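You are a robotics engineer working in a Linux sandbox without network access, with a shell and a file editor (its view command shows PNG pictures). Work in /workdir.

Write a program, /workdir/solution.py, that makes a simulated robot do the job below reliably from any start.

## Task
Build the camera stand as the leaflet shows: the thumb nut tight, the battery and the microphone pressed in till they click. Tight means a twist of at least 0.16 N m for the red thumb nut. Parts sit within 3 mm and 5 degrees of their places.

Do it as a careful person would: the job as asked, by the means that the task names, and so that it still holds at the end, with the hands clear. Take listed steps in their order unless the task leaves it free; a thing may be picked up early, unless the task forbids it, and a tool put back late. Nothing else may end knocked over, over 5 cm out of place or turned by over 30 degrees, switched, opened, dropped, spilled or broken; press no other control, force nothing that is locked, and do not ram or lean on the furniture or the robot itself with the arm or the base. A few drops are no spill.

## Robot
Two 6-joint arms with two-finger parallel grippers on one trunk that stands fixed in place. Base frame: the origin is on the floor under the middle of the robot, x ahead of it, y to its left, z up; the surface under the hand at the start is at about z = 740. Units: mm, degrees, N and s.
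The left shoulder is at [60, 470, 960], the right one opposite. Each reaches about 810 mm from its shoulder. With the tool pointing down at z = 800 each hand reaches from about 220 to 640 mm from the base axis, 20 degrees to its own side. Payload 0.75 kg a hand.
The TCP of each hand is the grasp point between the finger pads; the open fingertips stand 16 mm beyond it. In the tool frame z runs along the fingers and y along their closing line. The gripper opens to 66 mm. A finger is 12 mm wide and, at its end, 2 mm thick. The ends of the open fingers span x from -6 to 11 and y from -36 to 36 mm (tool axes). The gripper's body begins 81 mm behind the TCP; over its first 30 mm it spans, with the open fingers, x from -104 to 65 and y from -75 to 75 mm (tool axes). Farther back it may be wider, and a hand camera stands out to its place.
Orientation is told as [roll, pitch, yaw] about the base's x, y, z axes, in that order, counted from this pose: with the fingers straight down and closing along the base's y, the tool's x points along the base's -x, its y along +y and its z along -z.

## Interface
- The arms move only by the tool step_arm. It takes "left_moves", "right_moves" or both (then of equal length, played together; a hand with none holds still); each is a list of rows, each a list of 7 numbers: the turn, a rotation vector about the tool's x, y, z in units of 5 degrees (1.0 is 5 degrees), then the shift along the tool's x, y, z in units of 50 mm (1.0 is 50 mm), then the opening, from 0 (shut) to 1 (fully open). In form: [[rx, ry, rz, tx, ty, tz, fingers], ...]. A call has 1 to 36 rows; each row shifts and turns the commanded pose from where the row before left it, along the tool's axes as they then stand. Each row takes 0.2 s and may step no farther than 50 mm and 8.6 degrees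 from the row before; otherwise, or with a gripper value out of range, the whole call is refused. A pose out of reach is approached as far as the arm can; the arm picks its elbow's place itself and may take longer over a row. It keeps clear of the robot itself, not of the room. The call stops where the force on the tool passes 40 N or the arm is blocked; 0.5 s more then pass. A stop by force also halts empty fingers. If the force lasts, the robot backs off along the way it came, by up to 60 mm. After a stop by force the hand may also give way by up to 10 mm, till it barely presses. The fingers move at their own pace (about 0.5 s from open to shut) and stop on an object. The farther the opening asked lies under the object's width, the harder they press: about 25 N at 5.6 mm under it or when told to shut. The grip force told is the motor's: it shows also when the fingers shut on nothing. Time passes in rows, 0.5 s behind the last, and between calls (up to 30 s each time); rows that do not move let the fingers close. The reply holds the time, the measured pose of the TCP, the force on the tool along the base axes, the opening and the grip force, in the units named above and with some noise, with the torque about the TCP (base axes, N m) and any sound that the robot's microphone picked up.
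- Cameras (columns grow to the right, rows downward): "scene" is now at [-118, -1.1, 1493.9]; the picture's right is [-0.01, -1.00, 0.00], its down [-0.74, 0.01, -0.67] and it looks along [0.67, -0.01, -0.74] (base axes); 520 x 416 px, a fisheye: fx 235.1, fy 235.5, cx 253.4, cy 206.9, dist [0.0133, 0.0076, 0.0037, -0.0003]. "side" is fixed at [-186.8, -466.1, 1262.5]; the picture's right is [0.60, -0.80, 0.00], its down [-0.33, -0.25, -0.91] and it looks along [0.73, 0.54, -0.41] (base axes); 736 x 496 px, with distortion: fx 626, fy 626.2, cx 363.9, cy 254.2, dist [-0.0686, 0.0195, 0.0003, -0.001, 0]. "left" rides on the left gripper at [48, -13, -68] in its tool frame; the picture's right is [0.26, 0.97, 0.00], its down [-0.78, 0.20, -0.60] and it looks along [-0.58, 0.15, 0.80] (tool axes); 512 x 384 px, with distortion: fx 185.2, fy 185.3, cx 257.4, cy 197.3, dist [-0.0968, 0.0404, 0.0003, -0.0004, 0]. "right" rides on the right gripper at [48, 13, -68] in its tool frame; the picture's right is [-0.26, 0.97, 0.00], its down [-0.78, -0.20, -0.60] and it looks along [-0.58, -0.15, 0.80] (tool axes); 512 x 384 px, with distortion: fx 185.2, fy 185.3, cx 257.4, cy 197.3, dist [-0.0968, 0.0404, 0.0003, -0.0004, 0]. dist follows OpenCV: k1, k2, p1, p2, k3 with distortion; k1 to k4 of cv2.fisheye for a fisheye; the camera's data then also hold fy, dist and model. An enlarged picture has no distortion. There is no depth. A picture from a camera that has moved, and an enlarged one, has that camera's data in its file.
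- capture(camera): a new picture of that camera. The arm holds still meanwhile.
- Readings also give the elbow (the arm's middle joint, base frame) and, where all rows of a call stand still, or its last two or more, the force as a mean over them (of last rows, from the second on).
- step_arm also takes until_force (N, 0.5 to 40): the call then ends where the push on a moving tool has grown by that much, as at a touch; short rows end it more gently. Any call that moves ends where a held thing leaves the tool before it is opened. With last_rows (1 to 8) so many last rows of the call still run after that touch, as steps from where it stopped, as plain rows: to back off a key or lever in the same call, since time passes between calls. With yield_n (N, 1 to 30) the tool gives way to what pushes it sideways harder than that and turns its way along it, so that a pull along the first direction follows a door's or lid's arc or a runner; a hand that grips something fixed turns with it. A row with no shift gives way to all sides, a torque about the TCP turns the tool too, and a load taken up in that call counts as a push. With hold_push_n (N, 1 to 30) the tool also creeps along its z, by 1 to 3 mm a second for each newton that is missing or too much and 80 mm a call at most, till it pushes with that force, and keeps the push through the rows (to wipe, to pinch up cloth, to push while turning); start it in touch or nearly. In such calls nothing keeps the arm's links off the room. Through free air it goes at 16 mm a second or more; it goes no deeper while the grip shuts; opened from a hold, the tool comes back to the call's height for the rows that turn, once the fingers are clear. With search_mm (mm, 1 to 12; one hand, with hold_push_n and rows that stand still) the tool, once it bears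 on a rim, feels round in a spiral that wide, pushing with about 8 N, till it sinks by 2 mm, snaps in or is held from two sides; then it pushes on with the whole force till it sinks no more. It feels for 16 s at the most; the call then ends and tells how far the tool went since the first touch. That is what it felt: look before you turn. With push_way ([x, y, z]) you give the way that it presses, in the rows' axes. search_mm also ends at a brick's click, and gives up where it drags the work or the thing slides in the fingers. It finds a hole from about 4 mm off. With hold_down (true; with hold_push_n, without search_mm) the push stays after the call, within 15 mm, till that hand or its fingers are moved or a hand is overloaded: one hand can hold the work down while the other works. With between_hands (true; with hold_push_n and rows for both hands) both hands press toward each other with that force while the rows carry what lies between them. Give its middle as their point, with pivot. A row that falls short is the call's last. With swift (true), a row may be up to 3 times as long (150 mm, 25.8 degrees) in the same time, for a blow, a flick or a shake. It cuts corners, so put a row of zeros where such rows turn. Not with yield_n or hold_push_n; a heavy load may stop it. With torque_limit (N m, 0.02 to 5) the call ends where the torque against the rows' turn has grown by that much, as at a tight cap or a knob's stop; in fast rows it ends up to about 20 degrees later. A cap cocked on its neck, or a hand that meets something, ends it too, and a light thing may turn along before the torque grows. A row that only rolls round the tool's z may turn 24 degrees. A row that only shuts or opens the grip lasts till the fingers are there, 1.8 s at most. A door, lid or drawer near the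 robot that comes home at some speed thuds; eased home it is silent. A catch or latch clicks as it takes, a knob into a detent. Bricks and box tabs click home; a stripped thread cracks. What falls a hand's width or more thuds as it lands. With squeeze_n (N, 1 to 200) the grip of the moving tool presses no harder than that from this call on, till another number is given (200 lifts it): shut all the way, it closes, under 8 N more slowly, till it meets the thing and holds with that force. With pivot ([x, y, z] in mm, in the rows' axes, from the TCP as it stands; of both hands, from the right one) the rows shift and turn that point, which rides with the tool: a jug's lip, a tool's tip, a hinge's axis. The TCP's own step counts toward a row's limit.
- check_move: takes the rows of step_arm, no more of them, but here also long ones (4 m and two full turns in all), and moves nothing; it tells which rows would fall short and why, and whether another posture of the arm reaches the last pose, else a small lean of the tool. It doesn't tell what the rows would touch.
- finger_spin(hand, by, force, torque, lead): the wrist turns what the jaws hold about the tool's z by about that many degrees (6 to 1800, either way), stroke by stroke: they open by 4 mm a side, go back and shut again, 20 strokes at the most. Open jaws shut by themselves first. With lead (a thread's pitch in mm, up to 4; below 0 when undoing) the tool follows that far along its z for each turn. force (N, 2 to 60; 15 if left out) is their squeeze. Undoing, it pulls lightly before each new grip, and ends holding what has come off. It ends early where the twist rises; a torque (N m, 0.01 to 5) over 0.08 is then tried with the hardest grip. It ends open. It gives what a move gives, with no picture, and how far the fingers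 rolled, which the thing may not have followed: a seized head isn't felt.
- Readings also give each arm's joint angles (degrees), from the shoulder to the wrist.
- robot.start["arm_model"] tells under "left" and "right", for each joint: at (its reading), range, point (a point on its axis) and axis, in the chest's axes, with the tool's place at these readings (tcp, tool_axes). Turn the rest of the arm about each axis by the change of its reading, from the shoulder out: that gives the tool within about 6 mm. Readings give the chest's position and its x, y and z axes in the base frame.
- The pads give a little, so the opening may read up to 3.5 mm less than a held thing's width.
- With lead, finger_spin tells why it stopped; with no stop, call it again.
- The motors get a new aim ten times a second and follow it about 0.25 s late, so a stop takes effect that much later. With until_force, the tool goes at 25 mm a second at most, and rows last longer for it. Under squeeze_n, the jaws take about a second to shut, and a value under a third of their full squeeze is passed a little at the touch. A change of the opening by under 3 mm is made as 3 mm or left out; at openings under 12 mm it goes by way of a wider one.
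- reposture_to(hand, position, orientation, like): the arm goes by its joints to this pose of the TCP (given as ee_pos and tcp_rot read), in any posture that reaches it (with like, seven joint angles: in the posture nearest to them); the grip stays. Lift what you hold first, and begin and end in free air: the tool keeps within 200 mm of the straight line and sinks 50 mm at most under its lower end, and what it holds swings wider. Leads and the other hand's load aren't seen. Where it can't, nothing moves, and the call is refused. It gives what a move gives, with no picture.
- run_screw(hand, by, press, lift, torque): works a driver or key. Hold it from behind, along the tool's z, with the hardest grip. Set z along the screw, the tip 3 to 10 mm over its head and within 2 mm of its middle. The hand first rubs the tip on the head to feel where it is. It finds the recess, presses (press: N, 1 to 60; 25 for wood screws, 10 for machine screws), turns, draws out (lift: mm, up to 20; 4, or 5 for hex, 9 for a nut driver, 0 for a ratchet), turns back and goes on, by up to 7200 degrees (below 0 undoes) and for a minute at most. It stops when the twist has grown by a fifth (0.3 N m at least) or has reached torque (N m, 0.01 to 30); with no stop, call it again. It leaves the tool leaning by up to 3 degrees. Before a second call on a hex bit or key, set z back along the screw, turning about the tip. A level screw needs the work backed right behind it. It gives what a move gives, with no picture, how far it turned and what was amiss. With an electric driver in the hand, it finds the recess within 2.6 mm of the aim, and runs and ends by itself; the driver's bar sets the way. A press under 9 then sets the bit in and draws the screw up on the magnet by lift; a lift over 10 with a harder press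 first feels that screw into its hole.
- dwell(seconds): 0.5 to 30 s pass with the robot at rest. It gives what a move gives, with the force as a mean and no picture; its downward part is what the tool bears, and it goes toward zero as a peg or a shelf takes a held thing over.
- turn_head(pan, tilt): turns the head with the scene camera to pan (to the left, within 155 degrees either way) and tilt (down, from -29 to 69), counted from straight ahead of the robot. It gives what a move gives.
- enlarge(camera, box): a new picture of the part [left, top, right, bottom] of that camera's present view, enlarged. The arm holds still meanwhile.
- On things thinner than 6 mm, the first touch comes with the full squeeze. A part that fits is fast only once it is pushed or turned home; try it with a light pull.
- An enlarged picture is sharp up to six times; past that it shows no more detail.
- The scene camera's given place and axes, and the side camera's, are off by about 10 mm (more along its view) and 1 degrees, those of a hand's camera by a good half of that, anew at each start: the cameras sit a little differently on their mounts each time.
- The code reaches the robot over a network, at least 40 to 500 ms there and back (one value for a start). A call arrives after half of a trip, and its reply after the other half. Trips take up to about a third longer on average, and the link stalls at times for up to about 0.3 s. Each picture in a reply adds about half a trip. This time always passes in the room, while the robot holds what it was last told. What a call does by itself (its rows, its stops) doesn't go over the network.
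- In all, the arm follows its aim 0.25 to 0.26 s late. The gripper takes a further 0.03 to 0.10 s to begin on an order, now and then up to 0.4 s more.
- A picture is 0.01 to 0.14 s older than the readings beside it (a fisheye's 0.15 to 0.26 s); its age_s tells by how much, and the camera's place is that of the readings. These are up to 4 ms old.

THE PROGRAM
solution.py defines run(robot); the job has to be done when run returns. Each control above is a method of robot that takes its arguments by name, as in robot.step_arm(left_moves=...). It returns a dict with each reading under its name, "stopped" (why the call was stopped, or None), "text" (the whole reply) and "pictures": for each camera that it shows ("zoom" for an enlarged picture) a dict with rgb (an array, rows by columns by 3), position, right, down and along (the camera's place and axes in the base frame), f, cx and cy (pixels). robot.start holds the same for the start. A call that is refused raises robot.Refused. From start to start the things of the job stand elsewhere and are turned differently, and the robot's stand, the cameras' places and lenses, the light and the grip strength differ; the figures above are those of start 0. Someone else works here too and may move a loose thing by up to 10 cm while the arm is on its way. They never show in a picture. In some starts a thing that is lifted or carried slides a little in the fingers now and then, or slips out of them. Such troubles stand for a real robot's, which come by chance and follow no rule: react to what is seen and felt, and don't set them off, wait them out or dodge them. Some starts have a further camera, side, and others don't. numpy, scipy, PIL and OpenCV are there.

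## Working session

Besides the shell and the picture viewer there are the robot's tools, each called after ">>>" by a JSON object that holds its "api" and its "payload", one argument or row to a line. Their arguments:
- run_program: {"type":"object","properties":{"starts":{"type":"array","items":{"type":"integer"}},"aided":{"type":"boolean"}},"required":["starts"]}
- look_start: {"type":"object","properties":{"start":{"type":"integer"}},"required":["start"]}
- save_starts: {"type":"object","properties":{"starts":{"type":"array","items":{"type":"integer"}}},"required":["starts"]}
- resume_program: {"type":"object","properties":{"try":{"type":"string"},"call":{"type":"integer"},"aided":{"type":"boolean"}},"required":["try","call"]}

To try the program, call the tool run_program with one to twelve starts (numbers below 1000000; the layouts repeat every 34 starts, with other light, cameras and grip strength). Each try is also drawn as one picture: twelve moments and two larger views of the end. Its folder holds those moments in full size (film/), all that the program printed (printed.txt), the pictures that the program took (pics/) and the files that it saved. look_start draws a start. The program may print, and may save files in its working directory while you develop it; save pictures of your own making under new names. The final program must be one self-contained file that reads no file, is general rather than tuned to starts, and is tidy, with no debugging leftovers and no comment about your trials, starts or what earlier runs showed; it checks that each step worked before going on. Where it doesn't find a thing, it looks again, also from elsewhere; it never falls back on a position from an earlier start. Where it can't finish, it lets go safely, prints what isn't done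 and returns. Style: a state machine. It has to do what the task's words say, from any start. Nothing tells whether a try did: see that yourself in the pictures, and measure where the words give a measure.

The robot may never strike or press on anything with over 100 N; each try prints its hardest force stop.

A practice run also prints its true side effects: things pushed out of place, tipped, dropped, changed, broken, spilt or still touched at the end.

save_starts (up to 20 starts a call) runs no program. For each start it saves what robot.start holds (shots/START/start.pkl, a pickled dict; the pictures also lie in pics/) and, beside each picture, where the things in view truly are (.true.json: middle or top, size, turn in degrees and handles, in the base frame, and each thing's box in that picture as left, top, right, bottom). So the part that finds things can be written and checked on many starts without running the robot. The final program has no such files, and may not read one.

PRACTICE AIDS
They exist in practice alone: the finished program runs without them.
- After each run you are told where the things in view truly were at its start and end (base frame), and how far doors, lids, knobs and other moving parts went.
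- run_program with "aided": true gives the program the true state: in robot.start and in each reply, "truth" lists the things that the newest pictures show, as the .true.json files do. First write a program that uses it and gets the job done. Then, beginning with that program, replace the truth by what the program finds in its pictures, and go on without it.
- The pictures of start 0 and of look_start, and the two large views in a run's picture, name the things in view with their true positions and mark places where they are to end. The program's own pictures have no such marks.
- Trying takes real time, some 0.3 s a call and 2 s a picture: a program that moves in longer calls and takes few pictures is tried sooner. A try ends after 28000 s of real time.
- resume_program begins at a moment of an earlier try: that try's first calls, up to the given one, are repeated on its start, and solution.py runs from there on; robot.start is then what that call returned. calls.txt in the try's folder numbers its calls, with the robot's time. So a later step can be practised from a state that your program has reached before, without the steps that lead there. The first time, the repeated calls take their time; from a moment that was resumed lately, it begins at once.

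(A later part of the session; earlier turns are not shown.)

>>> {"api": "run_program", "payload": {
  "starts": [1012,1013,1014,1015,1016,1017,1018,1019,1020,1021,1022,1023]
}}

```text
start 1012: the program ran to its end; ended at 1368 s after 684 calls; force stops 0; side effects: none; picture: runs/039_start1012/film.png
truly, at the start (base frame, mm): square column middle [548.0, 522.0, 836.0], turned -90.0 degrees; black arm middle [424.0, 522.0, 767.0], turned -89.0 degrees; steel counterweight middle [289.0, -32.0, 752.0], turned -173.0 degrees; ring light middle [535.0, -65.0, 758.0], turned -90.0 degrees; blue camera middle [495.0, -196.0, 770.0], turned -173.0 degrees; orange battery middle [607.0, 523.0, 762.0], turned -90.0 degrees; red thumb nut middle [602.0, -219.0, 756.0], turned 180.0 degrees; microphone middle [487.0, -277.0, 752.0], turned -71.0 degrees; steel foot middle [468.0, 163.0, 771.0], turned -90.0 degrees; project board middle [473.0, 160.0, 759.0], turned -90.0 degrees; leaflet middle [797.0, 141.0, 873.0], turned -82.0 degrees
truly, at the end (base frame, mm): square column middle [468.0, 204.0, 846.0], turned -90.0 degrees; black arm middle [468.0, 152.0, 916.0], turned -90.0 degrees; steel counterweight middle [468.0, 264.0, 921.0], turned 130.0 degrees; ring light middle [468.0, 92.0, 913.0], turned -100.0 degrees; blue camera middle [468.0, 92.0, 912.0], turned -90.0 degrees; orange battery middle [469.0, 267.0, 772.0], turned -90.0 degrees; red thumb nut middle [468.0, 203.0, 929.0], turned 119.0 degrees; microphone middle [468.0, 91.0, 950.0], turned -134.0 degrees

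start 1013: the program ran to its end; ended at 1461 s after 670 calls; force stops 0; side effects: none; picture: runs/039_start1013/film.png
truly, at the start (base frame, mm): square column middle [548.0, 472.0, 836.0], turned -90.0 degrees; black arm middle [347.0, 476.0, 767.0], turned 90.0 degrees; steel counterweight middle [293.0, -72.0, 752.0], turned -12.0 degrees; ring light middle [535.0, -115.0, 758.0], turned -90.0 degrees; blue camera middle [300.0, 116.0, 761.0], turned 117.0 degrees; orange battery middle [586.0, 570.0, 753.0], turned -104.0 degrees; red thumb nut middle [502.0, -267.0, 756.0], turned -44.0 degrees; microphone middle [350.0, -132.0, 761.0], turned -134.0 degrees; steel foot middle [468.0, 113.0, 771.0], turned -90.0 degrees; project board middle [473.0, 110.0, 759.0], turned -90.0 degrees; leaflet middle [762.0, 138.0, 873.0], turned -94.0 degrees
truly, at the end (base frame, mm): square column middle [469.0, 153.0, 846.0], turned -90.0 degrees; black arm middle [468.0, 102.0, 916.0], turned -90.0 degrees; steel counterweight middle [469.0, 214.0, 921.0], turned -44.0 degrees; ring light middle [467.0, 43.0, 913.0], turned -105.0 degrees; blue camera middle [467.0, 42.0, 912.0], turned 89.0 degrees; orange battery middle [469.0, 216.0, 772.0], turned -90.0 degrees; red thumb nut middle [469.0, 152.0, 929.0], turned -50.0 degrees; microphone middle [467.0, 41.0, 950.0], turned 179.0 degrees

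start 1014: the program ran to its end; ended at 1374 s after 677 calls; force stops 0; side effects: none; picture: runs/039_start1014/film.png
truly, at the start (base frame, mm): square column middle [548.0, 522.0, 836.0], turned -90.0 degrees; black arm middle [471.0, 395.0, 767.0], turned 0.0 degrees; steel counterweight middle [532.0, -232.0, 761.0], turned 107.0 degrees; ring light middle [543.0, -83.0, 758.0], turned 25.0 degrees; blue camera middle [292.0, 219.0, 761.0], turned 173.0 degrees; orange battery middle [432.0, 548.0, 762.0], turned -117.0 degrees; red thumb nut middle [341.0, -205.0, 756.0], turned -122.0 degrees; microphone middle [304.0, -156.0, 752.0], turned 3.0 degrees; steel foot middle [468.0, 163.0, 771.0], turned -90.0 degrees; project board middle [473.0, 160.0, 759.0], turned -90.0 degrees
truly, at the end (base frame, mm): square column middle [469.0, 204.0, 846.0], turned -90.0 degrees; black arm middle [469.0, 152.0, 916.0], turned -90.0 degrees; steel counterweight middle [469.0, 265.0, 921.0], turned 143.0 degrees; ring light middle [470.0, 93.0, 913.0], turned -14.0 degrees; blue camera middle [470.0, 93.0, 912.0], turned 91.0 degrees; orange battery middle [469.0, 267.0, 772.0], turned 90.0 degrees; red thumb nut middle [469.0, 203.0, 929.0], turned -13.0 degrees; microphone middle [470.0, 92.0, 950.0], turned -165.0 degrees

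start 1015: the program ran to its end; ended at 1441 s after 733 calls; force stops 0; side effects: none; picture: runs/039_start1015/film.png
truly, at the start (base frame, mm): square column middle [548.0, 422.0, 836.0], turned -90.0 degrees; black arm middle [471.0, 295.0, 767.0], turned 0.0 degrees; steel counterweight middle [397.0, -343.0, 759.0], turned 8.0 degrees; ring light middle [562.0, -148.0, 758.0], turned -5.0 degrees; blue camera middle [535.0, -372.0, 761.0], turned -66.0 degrees; orange battery middle [617.0, 426.0, 762.0], turned 64.0 degrees; red thumb nut middle [308.0, -119.0, 747.0], turned -6.0 degrees; microphone middle [292.0, -305.0, 752.0], turned 119.0 degrees; steel foot middle [468.0, 63.0, 771.0], turned -90.0 degrees; project board middle [473.0, 60.0, 759.0], turned -90.0 degrees
truly, at the end (base frame, mm): square column middle [469.0, 104.0, 846.0], turned 90.0 degrees; black arm middle [471.0, 52.0, 916.0], turned -89.0 degrees; steel counterweight middle [469.0, 164.0, 921.0], turned -49.0 degrees; ring light middle [472.0, -7.0, 913.0], turned -57.0 degrees; blue camera middle [472.0, -7.0, 913.0], turned 91.0 degrees; orange battery middle [469.0, 167.0, 772.0], turned -90.0 degrees; red thumb nut middle [470.0, 102.0, 929.0], turned 107.0 degrees; microphone middle [472.0, -8.0, 950.0], turned -89.0 degrees
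Setback: no free way for the left arm.
Setback: the counterweight is not where it was.

start 1016: the program ran to its end; ended at 1410 s after 686 calls; force stops 0; side effects: none; picture: runs/039_start1016/film.png
truly, at the start (base frame, mm): square column middle [548.0, 472.0, 836.0], turned -90.0 degrees; black arm middle [348.0, 438.0, 767.0], turned -100.0 degrees; steel counterweight middle [311.0, -113.0, 758.0], turned -107.0 degrees; ring light middle [535.0, -115.0, 758.0], turned -90.0 degrees; blue camera middle [497.0, -230.0, 770.0], turned -179.0 degrees; orange battery middle [606.0, 224.0, 762.0], turned -45.0 degrees; red thumb nut middle [402.0, -167.0, 756.0], turned 11.0 degrees; microphone middle [643.0, -214.0, 752.0], turned -9.0 degrees; steel foot middle [468.0, 113.0, 771.0], turned -90.0 degrees; project board middle [473.0, 110.0, 759.0], turned -90.0 degrees
truly, at the end (base frame, mm): square column middle [468.0, 154.0, 846.0], turned -90.0 degrees; black arm middle [469.0, 102.0, 916.0], turned -89.0 degrees; steel counterweight middle [468.0, 214.0, 921.0], turned -87.0 degrees; ring light middle [470.0, 43.0, 913.0], turned -91.0 degrees; blue camera middle [470.0, 43.0, 912.0], turned -90.0 degrees; orange battery middle [468.0, 217.0, 772.0], turned -90.0 degrees; red thumb nut middle [468.0, 153.0, 929.0], turned 9.0 degrees; microphone middle [470.0, 42.0, 950.0], turned 3.0 degrees
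Setback: the thumb nut is not where it was.
Setback: the counterweight lies otherwise than it seemed.

start 1017: the program ran to its end; ended at 4247 s after 1195 calls; force stops 0; side effects: none; picture: runs/039_start1017/film.png
truly, at the start (base frame, mm): square column middle [498.0, 372.0, 836.0], turned -90.0 degrees; black arm middle [421.0, 245.0, 767.0], turned 0.0 degrees; steel counterweight middle [314.0, -442.0, 752.0], turned -31.0 degrees; ring light middle [485.0, -215.0, 758.0], turned -90.0 degrees; blue camera middle [598.0, -357.0, 761.0], turned 117.0 degrees; orange battery middle [577.0, 360.0, 761.0], turned 64.0 degrees; red thumb nut middle [369.0, -331.0, 756.0], turned -45.0 degrees; microphone middle [309.0, -196.0, 761.0], turned -62.0 degrees; steel foot middle [418.0, 13.0, 771.0], turned -90.0 degrees; project board middle [423.0, 10.0, 759.0], turned -90.0 degrees
truly, at the end (base frame, mm): square column middle [419.0, 53.0, 846.0], turned 0.0 degrees; black arm middle [420.0, 2.0, 916.0], turned -89.0 degrees; steel counterweight middle [419.0, 115.0, 921.0], turned -44.0 degrees; ring light middle [421.0, -57.0, 913.0], turned 68.0 degrees; blue camera middle [421.0, -57.0, 912.0], turned -89.0 degrees; orange battery middle [419.0, 116.0, 772.0], turned 90.0 degrees; red thumb nut middle [420.0, 52.0, 929.0], turned 85.0 degrees; microphone middle [422.0, -58.0, 950.0], turned -65.0 degrees
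Setback: the right arm was stopped: stopped in row 3 (right hand): the held thing left the tool; the commanded pose is now the measured one.
Setback: the microphone is not to be seen.
No hand can bring the microphone to its place from where it seems to lie.
Setback: the microphone is not to be seen.
No hand can bring the microphone to its place from where it seems to lie.
Setback: the microphone is not to be seen.
No hand can bring the microphone to its place from where it seems to lie.
Setback: the microphone is not to be seen.
No hand can bring the microphone to its place from where it seems to lie.
Setback: the microphone is not to be seen.
No hand can bring the microphone to its place from where it seems to lie.
Setback: the microphone is not to be seen.
No hand can bring the microphone to its place from where it seems to lie.
Setback: the microphone is not to be seen.
No hand can bring the microphone to its place from where it seems to lie.
Setback: the microphone is not to be seen.
Not done: the microphone is not fitted.

start 1018: the program ran to its end; ended at 1814 s after 714 calls; force stops 0; side effects: none; picture: runs/039_start1018/film.png
truly, at the start (base frame, mm): square column middle [548.0, 422.0, 836.0], turned -90.0 degrees; black arm middle [471.0, 295.0, 767.0], turned 0.0 degrees; steel counterweight middle [626.0, -336.0, 759.0], turned 174.0 degrees; ring light middle [535.0, -165.0, 758.0], turned -90.0 degrees; blue camera middle [365.0, -307.0, 770.0], turned -14.0 degrees; orange battery middle [294.0, 412.0, 753.0], turned -178.0 degrees; red thumb nut middle [292.0, -167.0, 747.0], turned 63.0 degrees; microphone middle [418.0, -193.0, 761.0], turned 59.0 degrees; steel foot middle [468.0, 63.0, 771.0], turned -90.0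 degrees; project board middle [473.0, 60.0, 759.0], turned -90.0 degrees
truly, at the end (base frame, mm): square column middle [470.0, 103.0, 846.0], turned 0.0 degrees; black arm middle [470.0, 52.0, 916.0], turned -90.0 degrees; steel counterweight middle [470.0, 164.0, 921.0], turned -141.0 degrees; ring light middle [470.0, -8.0, 913.0], turned -101.0 degrees; blue camera middle [471.0, -8.0, 912.0], turned 90.0 degrees; orange battery middle [469.0, 166.0, 772.0], turned 90.0 degrees; red thumb nut middle [470.0, 102.0, 929.0], turned 160.0 degrees; microphone middle [471.0, -9.0, 950.0], turned -103.0 degrees
Setback: the microphone lies otherwise than it seemed.

start 1019: the program ran to its end; ended at 1794 s after 776 calls; force stops 0; side effects: none; picture: runs/039_start1019/film.png
truly, at the start (base frame, mm): square column middle [648.0, 472.0, 836.0], turned -90.0 degrees; black arm middle [571.0, 345.0, 767.0], turned 0.0 degrees; steel counterweight middle [425.0, -22.0, 761.0], turned -50.0 degrees; ring light middle [683.0, -112.0, 758.0], turned -7.0 degrees; blue camera middle [600.0, -235.0, 770.0], turned -73.0 degrees; orange battery middle [439.0, 496.0, 762.0], turned 110.0 degrees; red thumb nut middle [397.0, -174.0, 747.0], turned 178.0 degrees; microphone middle [517.0, -291.0, 761.0], turned 138.0 degrees; steel foot middle [568.0, 113.0, 771.0], turned -90.0 degrees; project board middle [573.0, 110.0, 759.0], turned -90.0 degrees
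truly, at the end (base frame, mm): square column middle [568.0, 154.0, 846.0], turned -90.0 degrees; black arm middle [568.0, 102.0, 916.0], turned -90.0 degrees; steel counterweight middle [568.0, 214.0, 921.0], turned -63.0 degrees; ring light middle [568.0, 43.0, 913.0], turned 17.0 degrees; blue camera middle [568.0, 42.0, 912.0], turned -90.0 degrees; orange battery middle [568.0, 217.0, 772.0], turned 90.0 degrees; red thumb nut middle [568.0, 153.0, 929.0], turned -72.0 degrees; microphone middle [568.0, 41.0, 950.0], turned -121.0 degrees

start 1020: the program ran to its end; ended at 1684 s after 792 calls; force stops 0; side effects: none; picture: runs/039_start1020/film.png
truly, at the start (base frame, mm): square column middle [598.0, 372.0, 836.0], turned -90.0 degrees; black arm middle [521.0, 245.0, 767.0], turned 0.0 degrees; steel counterweight middle [411.0, -259.0, 761.0], turned -30.0 degrees; ring light middle [562.0, -237.0, 758.0], turned -85.0 degrees; blue camera middle [339.0, 10.0, 761.0], turned 144.0 degrees; orange battery middle [427.0, 361.0, 762.0], turned -17.0 degrees; red thumb nut middle [703.0, -187.0, 747.0], turned 23.0 degrees; microphone middle [612.0, -90.0, 761.0], turned 179.0 degrees; steel foot middle [518.0, 13.0, 771.0], turned -90.0 degrees; project board middle [523.0, 10.0, 759.0], turned -90.0 degrees
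truly, at the end (base frame, mm): square column middle [518.0, 54.0, 846.0], turned 0.0 degrees; black arm middle [519.0, 2.0, 916.0], turned -89.0 degrees; steel counterweight middle [518.0, 114.0, 921.0], turned 17.0 degrees; ring light middle [519.0, -56.0, 913.0], turned -159.0 degrees; blue camera middle [520.0, -57.0, 912.0], turned -89.0 degrees; orange battery middle [518.0, 117.0, 772.0], turned 90.0 degrees; red thumb nut middle [518.0, 53.0, 929.0], turned 76.0 degrees; microphone middle [520.0, -58.0, 950.0], turned -116.0 degrees
Setback: the arm lies otherwise than it seemed.

start 1021: the program ran to its end; ended at 1481 s after 782 calls; force stops 0; side effects: none; picture: runs/039_start1021/film.png
truly, at the start (base frame, mm): square column middle [598.0, 472.0, 836.0], turned -90.0 degrees; black arm middle [521.0, 345.0, 767.0], turned 0.0 degrees; steel counterweight middle [356.0, -323.0, 752.0], turned 2.0 degrees; ring light middle [632.0, -235.0, 758.0], turned -24.0 degrees; blue camera middle [652.0, 162.0, 770.0], turned -68.0 degrees; orange battery middle [522.0, 555.0, 753.0], turned -157.0 degrees; red thumb nut middle [345.0, -257.0, 747.0], turned -40.0 degrees; microphone middle [419.0, -187.0, 761.0], turned -177.0 degrees; steel foot middle [518.0, 113.0, 771.0], turned -90.0 degrees; project board middle [523.0, 110.0, 759.0], turned -90.0 degrees
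truly, at the end (base frame, mm): square column middle [519.0, 154.0, 846.0], turned 180.0 degrees; black arm middle [519.0, 102.0, 916.0], turned -90.0 degrees; steel counterweight middle [519.0, 214.0, 921.0], turned 112.0 degrees; ring light middle [519.0, 44.0, 913.0], turned 53.0 degrees; blue camera middle [520.0, 42.0, 912.0], turned -89.0 degrees; orange battery middle [519.0, 217.0, 772.0], turned 90.0 degrees; red thumb nut middle [519.0, 152.0, 929.0], turned 136.0 degrees; microphone middle [520.0, 41.0, 950.0], turned -178.0 degrees

start 1022: the program ran to its end; ended at 1470 s after 722 calls; force stops 0; side effects: none; picture: runs/039_start1022/film.png
truly, at the start (base frame, mm): square column middle [548.0, 372.0, 836.0], turned -90.0 degrees; black arm middle [471.0, 245.0, 767.0], turned 0.0 degrees; steel counterweight middle [462.0, -397.0, 757.0], turned 53.0 degrees; ring light middle [643.0, -328.0, 756.0], turned -8.0 degrees; blue camera middle [294.0, -56.0, 761.0], turned -104.0 degrees; orange battery middle [355.0, 366.0, 762.0], turned -134.0 degrees; red thumb nut middle [471.0, -188.0, 756.0], turned -112.0 degrees; microphone middle [627.0, -73.0, 756.0], turned 51.0 degrees; steel foot middle [468.0, 13.0, 771.0], turned -90.0 degrees; project board middle [473.0, 10.0, 759.0], turned -90.0 degrees
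truly, at the end (base frame, mm): square column middle [469.0, 54.0, 846.0], turned 180.0 degrees; black arm middle [469.0, 2.0, 916.0], turned -90.0 degrees; steel counterweight middle [468.0, 114.0, 921.0], turned 85.0 degrees; ring light middle [469.0, -57.0, 913.0], turned 48.0 degrees; blue camera middle [470.0, -58.0, 912.0], turned 91.0 degrees; orange battery middle [468.0, 117.0, 772.0], turned 90.0 degrees; red thumb nut middle [469.0, 53.0, 929.0], turned 169.0 degrees; microphone middle [470.0, -59.0, 950.0], turned -7.0 degrees
Setback: the left arm was stopped: stopped in row 9 (left hand): the held thing left the tool; the commanded pose is now the measured one.

start 1023: the program ran to its end; ended at 1781 s after 762 calls; force stops 0; side effects: none; picture: runs/039_start1023/film.png
truly, at the start (base frame, mm): square column middle [548.0, 472.0, 836.0], turned -90.0 degrees; black arm middle [471.0, 345.0, 767.0], turned 0.0 degrees; steel counterweight middle [527.0, -310.0, 752.0], turned 17.0 degrees; ring light middle [535.0, -115.0, 758.0], turned -90.0 degrees; blue camera middle [269.0, -106.0, 761.0], turned 82.0 degrees; orange battery middle [350.0, 459.0, 762.0], turned -116.0 degrees; red thumb nut middle [352.0, -204.0, 756.0], turned -89.0 degrees; microphone middle [657.0, -209.0, 752.0], turned 74.0 degrees; steel foot middle [468.0, 113.0, 771.0], turned -90.0 degrees; project board middle [473.0, 110.0, 759.0], turned -90.0 degrees
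truly, at the end (base frame, mm): square column middle [469.0, 154.0, 846.0], turned -90.0 degrees; black arm middle [470.0, 102.0, 916.0], turned -90.0 degrees; steel counterweight middle [469.0, 214.0, 921.0], turned -98.0 degrees; ring light middle [469.0, 43.0, 913.0], turned -143.0 degrees; blue camera middle [470.0, 43.0, 912.0], turned -90.0 degrees; orange battery middle [469.0, 217.0, 772.0], turned -90.0 degrees; red thumb nut middle [469.0, 152.0, 929.0], turned -18.0 degrees; microphone middle [470.0, 41.0, 950.0], turned -58.0 degrees
Setback: the left arm was stopped: stopped in row 7 (left hand): the held thing left the tool; the commanded pose is now the measured one.
```

View /workdir/runs/039_start1017/film.png

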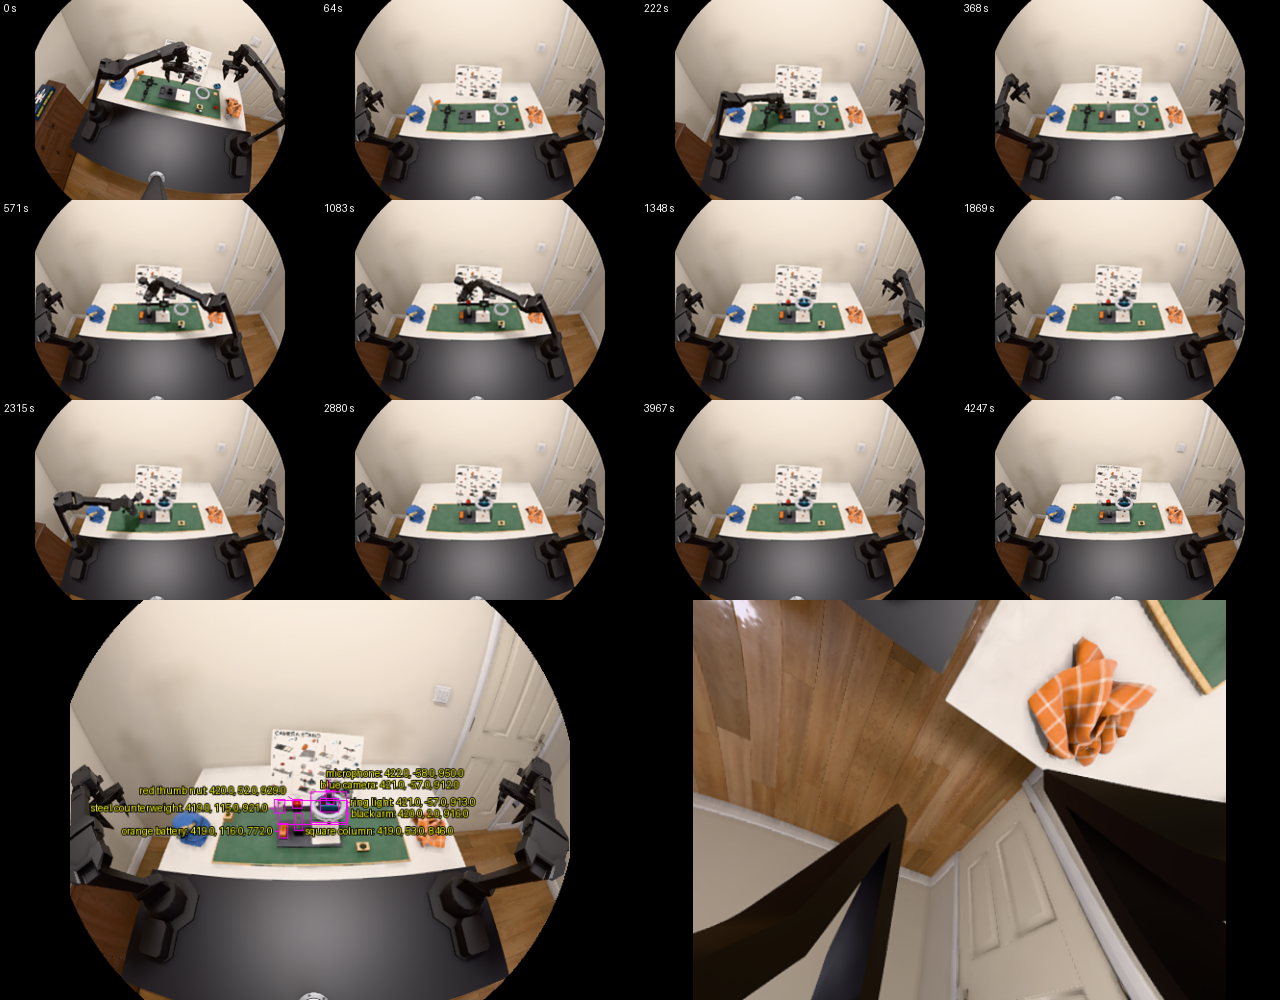

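```bash
cd /workdir && grep -n "left the tool" runs/039_start1017/calls.txt | cut -c1-300; head -3 runs/039_start1017/calls.txt | cut -c1-300; wc runs/039_start1017/calls.txt; cat src/80_job.py | head -330
```

```text
1 5.7 s reposture_to
2 13.9 s step_arm
3 15.4 s step_arm
 1195  4780 25907 runs/039_start1017/calls.txt
# ---------------------------------------------------------------- the job

PARKED = np.array([-45.0, -26, 115, 0, 88, 0])
TRIES, SETBACKS = 16, 80
EASIEST_FIRST = "column", "ring light", "arm", "camera", "battery", "thumb nut", "microphone", "counterweight"
HOVER = 3.5
# The nut: its pitch, the length of its thread and the last stretch of it (degrees), and the twist that it gets.
PITCH, THREAD, CAREFUL_FROM, TIGHT = 1.25, 2160.0, 90.0, 0.2
# Where, beside the measured seat, a part is tried again when it does not go in.
HOPS = [(0, 0)] * 3 + [r * rot_z(a)[:2, 0] for r, n in ((1.4, 4), (2.6, 7)) for a in np.arange(n) * 360 / n]
# Places that a hand looks at when the head camera does not find a part, and the sides (degrees) that it looks from.
LOOKOUTS = [(40, -450), (40, 450), (130, 330), (130, -330), (130, 120), (130, -120), (-130, -400), (-130, 400),
            (-150, -130), (-150, 130), (-20, -250), (-20, 250)]
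SIDES = 0, 50, -50


def way_out(pose):
    """The direction in which a part leaves a pose: along its own z where it stands, else straight up."""
    return pose[:3, 2] if pose[2, 2] > 0.99 else UP


class Job:
    """The state machine. Each state is a method that does one step and names the next."""

    def __init__(self, robot):
        self.rig = Rig(robot)
        self.arms = self.rig.arms
        self.kit = make_kit()
        self.parts = list(self.kit.values())
        self.planner = Planner(self.parts, self.arms)
        self.barred = {part: [] for part in self.parts}
        self.tries, self.searches, self.touches = (dict.fromkeys(self.parts, 0) for _ in range(3))
        self.foot, self.battery = self.parts[:2]
        self.foot.pose, self.foot.seated = self.foot.seat, True
        self.part = self.move = self.grip = None
        self.covered = np.zeros(0, complex)
        self.setbacks, self.to_turn = 0, THREAD

    def run(self):
        state = self.start
        while state:
            try:
                state = state()
            except (Setback, ValueError, cv2.error) as setback:
                print(f"Setback: {setback}.")
                self.setbacks += 1
                state = self.recover if self.setbacks < SETBACKS + 5 else None
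        for part in self.parts:
            if not part.seated:
                print(f"Not done: the {part.name} is not fitted.")

    # ------------------------------------------------------------ what is where

    def things(self, *but):
        """The poses of the parts that have been found, by part."""
        return {part: part.pose for part in self.parts if part.pose is not None and part not in but}

    def relief(self, *but):
        return Relief(self.things(*but), self.move.room if self.move else ROOM)

    def bodies(self, *but):
        """The board and the parts; in a fit, those of the stand move with what carries them."""
        return {None: BOARD, **{part: Body(part.mesh, pose, part.chain() if part.seated else (), part.seated)
                                for part, pose in self.things(*but).items()}}

    def stand_play(self, centre):
        return {part: carried(part.play, part.pose, centre) for part in self.parts if part.seated}

    def hand_views(self, arm, points):
        """The whole picture of a hand's camera and one of these points enlarged, without the fingers."""
        views = [self.rig.hand_view(arm), self.rig.hand_view(arm, apply(inv(arm.pose), points))]
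        for view in views:
            view.cover(fingers_mesh(arm.width), np.eye(4), view.f / 70)
            view.pose = arm.pose @ view.pose
        return views

    def views_at_stand(self, arm, pose):
        """What the hand's camera and the head's show of the part at a pose, and of what it goes on."""
        focus = np.r_[apply(pose, self.part.corners), cube(pose[:3, 3] - 10 * UP, 22)]
        scene = self.rig.scene_view(np.r_[focus, cube(pose[:3, 3], 45)])
        scene.cover(gripper_mesh(arm.width), arm.pose, scene.f / 300)
        return self.hand_views(arm, focus) + [scene]

    def locate(self, arm, views, bodies, centre, priors=None, searched=()):
        """Fits the bodies to the views, and corrects the arm's calibration by what is fixed among them."""
        H, doubt = arm.calibration.forecast(arm.q, centre)
        priors = {"hand": doubt, "scene": spread(0.5, 0.1), **self.stand_play(centre), **(priors or {})}
        fit = Fit(views, list(bodies.values()), priors, centre).solve("hand", *searched)
        if fit.matched(BOARD)[0] > 0.3 or fit.matched()[0] > 0.4:
            arm.calibration.learn(H, doubt, *fit.found("hand"))
        return fit

    def look_at_held(self):
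        """Measures how the part sits in the jaws; gives the pose that it is to take."""
        arm, part, final = self.move.arm, self.part, self.move.final
        pose = arm.pose @ self.grip
        views = self.views_at_stand(arm, pose) if final else self.hand_views(arm, apply(pose, part.corners))
        slid = twist_between(inv(self.move.grasp), self.grip, PINCH) * [1, 0, 1, 0, 1, 0]
        guess, best = twist(slid, PINCH) @ inv(self.move.grasp), (0.0, None, None)
        for mm, degrees in ((2.5, 4), (7, 15)):
            bodies = self.bodies(part)
            held = bodies[part] = Body(part.mesh, arm.pose @ guess, ("hand", "grip"))
            doubt = spread((mm, 0.8, mm), (part.sway, degrees, 0.8))
            priors = {"grip": carried(doubt, arm.pose @ shift(*PINCH), pose[:3, 3])}
            fit = self.locate(arm, views, bodies, pose[:3, 3], priors, ("grip",) + part.chain()[1:-1] * final)
            if fit.matched(held)[0] > best[0]:
                target = bodies[part.base].pose @ part.seat if final else self.move.target
                best = fit.matched(held)[0], inv(arm.pose) @ held.pose, target
            if best[0] > 0.5:
                break
        if best[0] < 0.25:
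            if final:
                raise Setback(f"the {part.name} is not seen in the jaws")
            return self.move.target
        self.grip = best[1]
        if part is self.battery and final and print_on(arm.pose @ self.grip, views, []) + part.ink[0] < -INK / 3:
            part.ink[0] = -INK
            raise Setback("the battery's label is not up")
        return part.nearest_twin(best[2], self.move.target)

    def look_closely(self, arm, doubt):
        """Measures the part with a hand's camera; tells whether it is seen about there, and whether it is hidden."""
        part, bodies = self.part, self.bodies(self.part)
        views = self.hand_views(arm, cube(part.middle(), min(part.radius, 70) + 10))
        self.locate(arm, views, bodies, part.middle())
        others = scenery(bodies)
        views = [view.looking_for(part, others) for view in views]
        score, pose = weigh(part, part.pose, views, others, doubt)
        hidden = colour_match(part, part.pose, views, others)[1] < 0.6
        enough = 2 * FAINT if hidden else FAINT
        flat = laid_flat(part, pose if score > enough else part.pose, views[0].pose[:3, 3])
        if flat is not None:
            H, hand = arm.calibration.forecast(arm.q, part.middle(flat))
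            body = Body(part.mesh, flat, ("part",))
            priors = {"hand": hand, "part": spread((3, 3, 0.3), (0.4, 0.4, 5))}
            fit = Fit(views, [body] + others, priors, part.middle(flat)).solve("part")
            flat_score = weigh(part, body.pose, views, others, spread(0.1, 0.1))[0]
            if flat_score > max(enough, 0.85 * score):
                arm.calibration.learn(H, hand, *fit.found("hand"))
                score, pose = flat_score, body.pose
        if score > enough:
            part.pose = part.nearest_twin(pose, part.pose)
            if part is self.battery:
                read_label(part, views, others)
        return score > enough, hidden

    def look_at_seat(self, arm):
        """Measures the part where it was let go on the stand; gives its pose relative to its seat."""
        part, bodies = self.part, self.bodies()
        views = self.views_at_stand(arm, part.pose)
        self.locate(arm, views, bodies, part.pose[:3, 3], searched=part.chain()[1:-1])
        seat = part.nearest_twin(bodies[part.base].pose @ part.seat, part.pose)
        del bodies[part]
        guesses = seat, part.pose, seat @ shift(z=(inv(seat) @ part.pose)[2, 3])
        score, pose = best_of(weigh(part, pose, views, scenery(bodies), spread(1.5, 1.5)) for pose in guesses)
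        if score < FAINT:
            raise Setback(f"the {part.name} is not seen in its place")
        part.pose = part.nearest_twin(pose, part.pose)
        return inv(seat) @ part.nearest_twin(pose, seat)

    def track(self, part, views):
        """Checks by the head camera's views that a part is where it was, and else looks for it all over."""
        others, fitted = scenery(self.bodies(part)), part.seated or part.threaded
        views = [view.looking_for(part, others) for view in views]
        enough = np.clip(0.3 + 0.05 * (len(self.barred[part]) - self.searches[part]), POSSIBLE, LIKELY)
        if part.pose is not None:
            score = weigh(part, part.pose, views, others, spread(2, 3))[0]
            if score > (POSSIBLE if fitted else LIKELY) or colour_match(part, part.pose, views, others)[1] < 0.5:
                return
            enough = max(score + 0.1, 0.35)
        better, pose = find(part, views, others, self.barred[part])
        if POSSIBLE < better < SURE:
            close = self.rig.scene_view(cube(part.middle(pose), part.radius + 30)).looking_for(part, others)
            better, pose = best_of([(0.9 * better, pose), find(part, [close], others, self.barred[part])])
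        if fitted:
            if better < SURE or np.linalg.norm(part.middle(pose) - part.middle()) < 8:
                return
            print(f"The {part.name} has come off.")
        elif better < enough:
            return
        part.found_at(pose)

    def look_out(self, spot, side):
        """Takes a hand to where it sees a spot on the table from one side; gives its views, if it can get there."""
        arm, relief, centre = self.arms[0 if spot[1] > 0 else 1], self.relief(), np.r_[spot, 15.0]
        q = lookout(arm, centre, side, relief)
        if q is None:
            return []
        self.make_way_for(arm)
        arm.opening = FULL_OPENING
        self.travel(arm, q, relief)
        views, bodies = self.hand_views(arm, cube(centre, (90, 90, 15))), self.bodies(self.part)
        self.locate(arm, views, bodies, centre)
        return [views[1].looking_for(self.part, scenery(bodies))]

    def may_feel(self):
        return self.part.can_be_felt and len(self.covered) > 0 and self.touches[self.part] < 2 * TOUCHES

    # ------------------------------------------------------------ ways of moving

    def travel(self, arm, goal, relief):
        """Takes an arm, with what it holds, to these joint positions."""
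        load = None if self.grip is None else apply(self.grip, np.r_[self.part.dabs, self.part.corners[::3]])
        arm.regain_aim()
        arm.follow(relief.route(arm, goal, arm.width, load))

    def park(self, arm):
        if not arm.parked:
            self.travel(arm, PARKED, self.relief())
            arm.lose_aim()
            arm.parked = True

    def make_way_for(self, arm):
        self.park(self.arms[1 - self.arms.index(arm)])

    def holding(self):
        width = self.move.width
        return self.grip is not None and max(width - 5, EMPTY) < self.move.arm.width < width + 2.5

    def check_hold(self):
        if not self.holding():
            raise Setback(f"the jaws do not hold the {self.part.name}")

    def opening(self, tool):
        """How wide the jaws can be round the part, at this pose of the tool."""
        play = self.relief(self.part).play(tool[None], self.move.width)[0]
        return min(self.move.width + max(play, PLAYS[0]), FULL_OPENING)

    def let_go(self, arm):
        """Opens the jaws and draws them back."""
        arm.ease()
        arm.grip(max(arm.width + 4, self.opening(arm.pose)))
        self.grip = None
        arm.line(arm.pose @ shift(z=-BACK_OFF))

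    def lift(self):
        """Lifts the held part clear of where it is; one that is fast gets no more than a light pull."""
        arm, start = self.move.arm, self.move.arm.pose
        self.check_hold()
        arm.line(shift(z=20 if self.part.fastening else 35) @ start)
        if arm.pose[2, 3] < start[2, 3] + 4:
            self.let_go(arm)
            raise Setback(f"the {self.part.name} is stuck")
        arm.line(shift(z=self.part.rise) @ start)
        self.check_hold()

    def height(self, target):
        """How far the held part is above a pose."""
        return (self.move.arm.pose @ self.grip - target)[:3, 3] @ way_out(target)

    def tool_for(self, target, height):
        return shift(*height * way_out(target)) @ target @ inv(self.grip)

    def bring(self, target, height, slack=1.0):
        """Brings the held part to a height above a pose."""
        self.move.arm.move(self.tool_for(target, height), self.grip[:3, 3], slack)

    def lower(self, target, touch):
        """Lowers the held part toward a pose till it is held up; gives its height."""
        return self.move.arm.lower(self.tool_for(target, 0), self.grip[:3, 3], touch, way_out(target))

    def set_down(self):
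        """Lowers the held part onto whatever is under it."""
        arm, relief = self.move.arm, self.relief()
        drop = relief.arm_clearance(arm, arm.q[None], arm.width, apply(self.grip, self.part.dabs))[0]
        arm.line(shift(z=-max(drop, 0)) @ arm.pose)
        self.lower(shift(z=-40) @ arm.pose @ self.grip, np.inf)

    def wiggle(self, target, force):
        """Rubs and twists the held part a little with the wrist, while pressing on it."""
        arm, tip = self.move.arm, self.grip[:3, 3]
        down, lead = arm.downward(tip)
        aim = arm.at_ease(arm.q) + 2 * down + lead + arm.strain(-force * UP, tip)
        aim += arm.steer(arm.error(self.tool_for(target, self.height(target)), tip), tip)
        rubs = [arm.steer([1.5 * np.cos(a), 1.5 * np.sin(a), 0, 0, 0, 2.5 * np.sin(a / 2)], tip)
                for a in np.arange(1, 13) * np.pi / 3]
        arm.command([aim + rub for rub in rubs] + [aim] * 2)
        return self.height(target)

    def push_home(self, target):
        """Presses ever harder on the held part, and eases off again; tells whether it has clicked."""
        arm, tip = self.move.arm, self.grip[:3, 3]
        down, lead = arm.downward(tip)
        aim = arm.at_ease(arm.q) + 3 * down + lead
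        for force in range(4, 42, 3):
            arm.command([aim + arm.strain(-force * UP, tip)] * 3)
            if self.rig.clicked or np.linalg.norm(arm.force) > 35 or self.height(target) < -13:
                break
        arm.command([arm.rest] * 2)
        arm.command([aim - lead] * 2)
        arm.ease()
        return self.rig.clicked

    def stroke(self, grasp, push, most=340):
        """Turns the nut clockwise as far as the arm can; gives the joints' path, and whether the nut is tight.

        The twist is the torque's rise, in the last few readings, over that at the same point of earlier strokes."""
        arm, part, begin = self.move.arm, self.part, self.part.pose

        def turned_by(angle):
            return begin @ frame(rot_z(-angle), np.multiply.outer(-angle / 360 * PITCH, UP))

        angles = np.arange(0.0, most, STROKE_STEP)
        free = can_turn(arm, turned_by(angles) @ grasp, self.relief(part))
        angles = angles[:3 + np.argmin(np.r_[free[3:], False])]
        path = arm.joints(turned_by(angles) @ grasp)
        lead = np.clip(np.gradient(path, axis=0) / 0.15, -1, 1) * arm.drag(path)
        aims = arm.at_ease(path) + lead + arm.strain(-push * UP, PINCH, path)
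        earlier, angle, rises = np.array(self.move.torques).reshape(-1, 2), 0.0, np.zeros(4)
        while angle < angles[-1] and rises.mean() < TIGHT:
            step = min(2.5 if self.to_turn < CAREFUL_FROM or rises[-1] > 0.15 else 30.0, angles[-1] - angle)
            ticks = angle + step * np.minimum(np.arange(1, step / STROKE_STEP + 2) * STROKE_STEP / step, 1)
            arm.command(np.array([np.interp(ticks, angles, joint) for joint in aims.T]).T)
            angle, self.to_turn = angle + step, self.to_turn - step
            part.pose = turned_by(angle)
            alike = earlier[np.abs(earlier[:, 0] - angle) < 31]
            usual = np.average(alike[:, 1], weights=32 - np.abs(alike[:, 0] - angle)) if len(alike) else 0.06
            rises = np.r_[rises[1:], arm.upright_torque - usual]
            if rises[-1] < 0.1:
                self.move.torques.append((angle, arm.upright_torque))
        return path, rises.mean() >= TIGHT

    # ------------------------------------------------------------ states: getting to know the table

    def start(self):
        """Clears the head camera's view and finds the board."""
        for arm in self.arms:
            arm.regain_aim()
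            arm.follow(np.linspace(arm.q, PARKED, 30), speed=35)
            arm.parked = True
```

```bash
cd /workdir && cat src/80_job.py | tail -n +331
```

```text
        self.rig.face_table()
        for half in (160, 200, 130):
            picture = self.rig.enlarged("scene", np.array([[260 - half, 208], [260 + half, 208]]))
            view = View(picture, camera_pose(picture))
            if find_board(view, list(self.bodies().values())):
                self.rig.base = view.pose @ inv(camera_pose(picture))
                views = self.table_views(spread(4, 0.4))
                if not any(find_leaflet(self.rig.scene_view(cube((300, 0, 130), (100, half_y, 135))))
                           for half_y in (280, 400)):
                    print("The leaflet is not seen; the hands keep clear of the back of the table.")
                self.covered = covered_spots(views)
                for arm in self.arms:
                    arm.calibration.base = self.rig.base
                self.kit["column"].pose = shift(*COLUMN_HOLDER, MAT)
                return self.calibrate
        print("The board was not found.")
        return None

    def table_views(self, doubt):
        """Three enlarged views that cover the table; they also correct the head camera's pose."""
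        views = [self.rig.scene_view(cube((10, y, 15), (250, 190, 15))) for y in (330, 0, -330)]
        priors = {"scene": doubt, **self.stand_play(np.zeros(3))}
        fit = Fit(views, list(self.bodies().values()), priors, np.zeros(3), count=600).solve("scene")
        self.rig.base = fit.motion("scene") @ self.rig.base
        return views

    def follow_foot(self, views):
        """Brings the stand's pose up to date if its foot has been shifted on the mat."""
        foot, best = self.foot, (0.0, self.foot.pose)
        for mm, degrees in ((2, 1), (12, 8), (45, 12)):
            bodies, prior = self.bodies(), {foot: spread((mm, mm, 0.05), (0.05, 0.05, degrees))}
            score = Fit(views, list(bodies.values()), prior, foot.middle()).solve(foot, foot).matched(bodies[foot])[0]
            if score > best[0] + 0.08:
                best = score, bodies[foot].pose
            if best[0] > 0.55:
                break
        distance, angle = gap(foot.pose, best[1])
        if distance > 1.5 or angle > 0.6:
            motion = frame(rot_z(log_rot(best[1][:3, :3])[2]), best[1][:3, 3] * [1, 1, 0]) @ inv(foot.pose)
            for part in self.parts:
                if part.seated or part.threaded:
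                    part.pose = motion @ part.pose

    def calibrate(self):
        """Each hand looks at its fingertips and at the board from a few poses."""
        relief = self.relief()
        for arm in self.arms:
            arm.opening = 44.0
            looks, tips = [], []
            for x, y, tilt, roll in ((-60, 230, 10, 0), (-50, 130, 30, 50), (-40, 130, 30, -50)):
                spot = np.array([x, -y * arm.side, 170.0])
                way = np.degrees(np.arctan2(*(spot - arm.shoulder)[1::-1]))
                R = rot_z(way) @ rot_y(-tilt) @ np.diag([-1.0, 1, -1]) @ rot_z(roll)
                self.travel(arm, np.clip(arm.joints(frame(R, spot)), *JOINT_RANGE), relief)
                looks.append((arm.q, self.rig.hand_view(arm)))
                tips.append(self.rig.hand_view(arm, cube((3, 0, 2), (20, 45, 20))))
            fit = Fit(tips, [Body(fingertips_mesh(arm.width), np.eye(4))], {"hand": spread(4.5, 0.4)},
                      arm.camera[:3, 3]).solve("hand").solve("hand")
            arm.mount_error = fit.motion("hand")
            for q, view in looks:
                view.pose = arm.mount_error @ view.pose
                view.cover(fingers_mesh(arm.width), np.eye(4), 3)
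                view.pose = arm.calibration.pose(q) @ view.pose
                H, doubt = arm.calibration.forecast(q, view.pose[:3, 3])
                fit = Fit([view], [BOARD, Body(self.foot.mesh, self.foot.pose)], {"hand": doubt}, view.pose[:3, 3],
                          count=500).solve("hand").solve("hand")
                if fit.matched()[0] > 0.35:
                    arm.calibration.learn(H, doubt, *fit.found("hand"))
                arm.calibration.moved(60)
            self.park(arm)
        return self.survey

    def survey(self):
        """With both hands out of the way, checks what is built and finds what is not."""
        for arm in self.arms:
            self.park(arm)
        self.move = None
        views = self.table_views(spread(0.5, 0.1))
        self.follow_foot(views)
        for part in map(self.kit.get, EASIEST_FIRST):
            carries = any(other.base is part and (other.seated or other.threaded) for other in self.parts)
            if not (carries or part.felt):
                self.track(part, views)
        if self.battery.pose is not None and not self.battery.seated:
            close = self.rig.scene_view(cube(self.battery.middle(), 40))
            read_label(self.battery, [close], scenery(self.bodies(self.battery)))
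        waiting = [part for part in self.parts if not part.seated]
        if not waiting or self.tries[waiting[0]] >= TRIES or self.setbacks >= SETBACKS:
            return None
        self.part = next((part for part in waiting if part.pose is None and not self.searches[part]), waiting[0])
        return self.take_nut if self.part.threaded else self.search if self.part.pose is None else self.plan

    def search(self):
        """Looks for a part with the hands' cameras; each search looks from another side and is less choosy.

        What it finds is then looked at from all sides. It skips places at which the part has been missed twice."""
        part, earlier, others = self.part, self.searches[self.part], scenery(self.bodies(self.part))
        barred = [a for a, b in itertools.combinations(self.barred[part], 2) if np.linalg.norm(a - b) < 25]
        self.tries[part] += 1
        self.searches[part] += 1
        for spot in LOOKOUTS if part.pose is None else [part.middle()[:2]] + LOOKOUTS:
            views = self.look_out(spot, SIDES[earlier % 3])
            score, pose = find(part, views, others, barred)
            if score > max(0.45 - 0.05 * earlier * (part.pose is None), 0.3):
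                part.pose = pose
                views += [view for side in SIDES for view in self.look_out(part.middle()[:2], side)]
                part.found_at(best_of([(score / 3, pose), find(part, views, others, barred)])[1])
                return self.survey
        del self.barred[part][:1]
        if not (earlier and self.may_feel()):
            raise Setback(f"the {part.name} is not to be seen")
        return self.feel

    def feel(self):
        """Feels for a part where cloth may hide it, touch by touch, with the shut fingertips.

        An arm goes all the way down till it has met the part or the table once, which tells its true height."""
        part, self.move = self.part, None
        hunch, relief, levelled = Hunch(part, self.covered), self.relief(part), set()
        for _ in range(TOUCHES):
            arm, tool = hunch.next_touch(self.arms, relief)
            depth, leeway = (TOUCH_TO, 4.5) if arm in levelled else (hunch.height + 10, 7.5)
            self.make_way_for(arm)
            arm.opening = 0.0
            self.travel(arm, arm.joints(shift(z=TOUCH_FROM) @ tool), relief)
            held_up = arm.lower(shift(z=3 - depth) @ tool, SHUT_TIPS, depth - 3) > -3
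            height = apply(arm.pose, SHUT_TIPS)[2]
            hit = held_up and abs(height - hunch.height) < leeway
            if hit or held_up and height < leeway:
                arm.calibration.learn_height(arm.q, SHUT_TIPS, hunch.height * hit)
                levelled.add(arm)
            hunch.touched(arm.pose, hit)
            self.touches[part] += 1
            arm.line(shift(z=TOUCH_FROM + max(hunch.height - height, 0)) @ arm.pose)
            if (pose := hunch.pose()) is not None:
                part.found_at(pose, felt=True)
                return self.survey
        part.left_its_place()
        raise Setback(f"the {part.name} is neither to be seen nor to be felt")

    # ------------------------------------------------------------ states: moving a part

    def plan(self):
        """Chooses the next pick and place; where there is none, the part that is due gets a closer look."""
        self.tries[self.part] += 1
        self.move = self.planner.next_move(self.part, self.things())
        if self.move is None:
            print(f"No hand can bring the {self.part.name} to its place from where it seems to lie.")
            return self.search
        self.part = self.move.part
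        self.make_way_for(self.move.arm)
        return self.reach

    def reach(self):
        """Goes to just before the part, and closes in on it by looking from close by."""
        arm, part, planned = self.move.arm, self.part, self.part.pose
        arm.opening = self.opening(part.pose @ self.move.grasp)
        self.travel(arm, arm.joints(part.pose @ self.move.grasp @ shift(z=-BACK_OFF)), self.relief())
        for back, doubt in ((25, spread(5, 6)), (0, spread(1.5, 2))):
            seen, hidden = self.look_closely(arm, doubt)
            covered = np.any(np.abs(self.covered - complex(*part.middle()[:2])) < 3)
            if back and covered and hidden and self.may_feel() and not (seen or part.felt):
                return self.feel
            if not (seen or hidden or part.felt):
                self.barred[part].append(part.middle())
                part.left_its_place()
                raise Setback(f"the {part.name} is not where it was")
            distance, angle = gap(planned @ self.move.grasp, part.pose @ self.move.grasp)
            if distance > 20 or angle > 15:
                raise Setback(f"the {part.name} lies otherwise than it seemed")
            arm.move(part.pose @ self.move.grasp @ shift(z=-back), slack=4 if back else 1.5)
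        return self.grasp

    def grasp(self):
        arm, part = self.move.arm, self.part
        arm.grip(0)
        self.barred[part] = self.barred[part] + [part.middle()] if arm.width < EMPTY else []
        self.grip, self.move.origin, self.rig.clicked = inv(self.move.grasp), part.pose, False
        part.left_its_place()
        self.lift()
        return self.carry

    def carry(self):
        arm, part = self.move.arm, self.part
        above = part.travel + 25 if self.move.final else 40
        self.travel(arm, arm.joints(self.tool_for(self.move.target, above)), self.relief())
        self.check_hold()
        self.move.target = self.look_at_held()
        tool = self.tool_for(self.move.target, 0)
        planned, needed = discomfort(arm.joints(np.array([self.move.target @ self.move.grasp, tool])))
        clearance = self.relief().clearance(tool[None], *gripper_points(round(arm.width)))[0]
        if clearance < -3 or planned < 1 and needed == np.inf:
            raise Setback(f"the {part.name} has slid too far in the jaws")
        return self.fit if self.move.final else self.lay

    def lay(self):
        """Sets the part down on the mat, to take it anew."""
        target = self.move.target
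        self.bring(target, 5, slack=3)
        self.lower(target, 0)
        self.part.pose = target
        self.let_go(self.move.arm)
        return self.survey

    def fit(self):
        """Lines the part up over its seat and lowers it in; where it stands on the rim it hops aside."""
        part = self.part
        self.bring(self.move.target, part.travel + 14, slack=3)
        for number, hop in enumerate(HOPS):
            self.bring(shift(*hop) @ self.move.target, part.travel + HOVER, slack=2)
            self.check_hold()
            if number < 3 or number % 4 == 3:
                self.move.target = self.look_at_held()
            target = shift(*hop) @ self.move.target
            self.bring(target, part.travel + HOVER - 0.5)
            height = self.lower(target, part.travel)
            if height > part.travel - part.entry:
                height = self.wiggle(target, 2)
            if height < part.travel - part.entry:
                self.move.target = target
                return {"click": self.press, "thread": self.start_thread}.get(part.fastening, self.sink)
        raise Setback(f"the {part.name} does not go in")

    def sink(self):
        """Works a part that has entered its seat all the way down."""
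        target = self.move.target
        for force in (3, 4, 6, 8):
            if self.height(target) > 1.5 and self.lower(target, np.inf) > 1.5:
                self.wiggle(target, force)
        return self.release

    def press(self):
        """Presses the part in till it clicks; if it does not, once more with a fresh and higher grip."""
        arm, target = self.move.arm, self.move.target
        if not self.push_home(target):
            arm.grip(self.opening(arm.pose))
            arm.move(shift(z=3) @ target @ self.move.grasp, slack=2)
            arm.grip(0)
            self.grip = inv(arm.pose) @ shift(z=1) @ target
            self.check_hold()
            if not (self.rig.clicked or self.push_home(target)):
                self.part.ink[0] -= INK
                raise Setback(f"the {self.part.name} does not click")
        return self.release

    def start_thread(self):
        """Gives the nut its first stroke under a light push, and lets it stand on the thread."""
        part, arm = self.part, self.move.arm
        part.pose = self.move.target @ shift(z=self.height(self.move.target))
        self.to_turn = THREAD
        self.stroke(inv(self.grip), push=2.0, most=95)
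        part.threaded = self.height(self.move.target) < part.travel - 1
        if not part.threaded:
            raise Setback(f"the {part.name} does not take the thread")
        self.let_go(arm)
        return self.take_nut

    def take_nut(self):
        """Goes to the threaded nut with the grasp that makes the longest strokes."""
        part = self.part
        part.pose = shift(*part.pose[:3, 3])
        self.tries[part] += 1
        self.move = self.planner.strokes(part, self.things())
        arm, part.pose = self.move.arm, self.move.target
        self.make_way_for(arm)
        arm.opening = STROKE_OPENING + 6
        self.travel(arm, arm.joints(part.pose @ self.move.grasp @ shift(z=-BACK_OFF)), self.relief())
        arm.line(part.pose @ self.move.grasp @ shift(z=-20))
        return self.screw

    def screw(self):
        """Looks how far the nut has come, and gives it about a turn more, stroke by stroke."""
        part, move, arm = self.part, self.move, self.move.arm
        offset = self.look_at_seat(arm)[:3, 3]
        if np.hypot(*offset[:2]) > 4 or offset[2] > part.travel + 2:
            raise Setback(f"the {part.name} is not on its thread")
        self.to_turn = np.clip(self.to_turn, *((offset[2] + np.array([-1.5, 1.0])) * 360 / PITCH))
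        move.looks += 1
        if move.looks > 14:
            raise Setback(f"the {part.name} does not get tight")
        begin, enough = frame(move.target[:3, :3], part.pose[:3, 3]), self.to_turn - 360
        while self.to_turn > enough:
            part.pose = begin
            arm.move(begin @ move.grasp, slack=2.5)
            arm.grip(0)
            if arm.width < move.width - 5:
                raise Setback(f"the jaws have missed the {part.name}")
            path, tight = self.stroke(move.grasp, push=5.0)
            if tight:
                return self.release
            arm.ease()
            arm.grip(STROKE_OPENING)
            arm.follow(path[::-1], speed=40)
            begin = frame(begin[:3, :3], part.pose[:3, 3])
        return self.screw

    def release(self):
        """Lets go of the part and, unless its click has told so, checks that it is in its place."""
        arm, part = self.move.arm, self.part
        if self.grip is not None:
            part.pose = arm.pose @ self.grip
        self.let_go(arm)
        if part.fastening != "click":
            on_axis = shift(z=part.anchor[2])
            distance, angle = gap(on_axis, self.look_at_seat(arm) @ on_axis)
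            if distance > 3 or angle > (8 if part.threaded else 4):
                raise Setback(f"the {part.name} does not sit right")
        part.pose, part.seated = part.place(), True
        return self.survey

    def recover(self):
        """Puts down what is held, or draws the empty hand back, and starts afresh."""
        move, part = self.move, self.part
        if move is None:
            return self.start if self.rig.scene is None else self.survey
        arm = move.arm
        move.failures += 1
        self.planner.blame(move)
        if self.holding() and not part.threaded:
            arm.ease()
            if part.fastening == "click" and self.rig.clicked:
                return self.release
            if move.failures < 4:
                self.lift()
                self.move = self.planner.laying(move, inv(self.grip), self.things(part))
                return self.carry
            self.set_down()
        if not arm.parked and move.failures < 6:
            self.let_go(arm)
        return self.survey


def run(robot):
    Job(robot).run()
```

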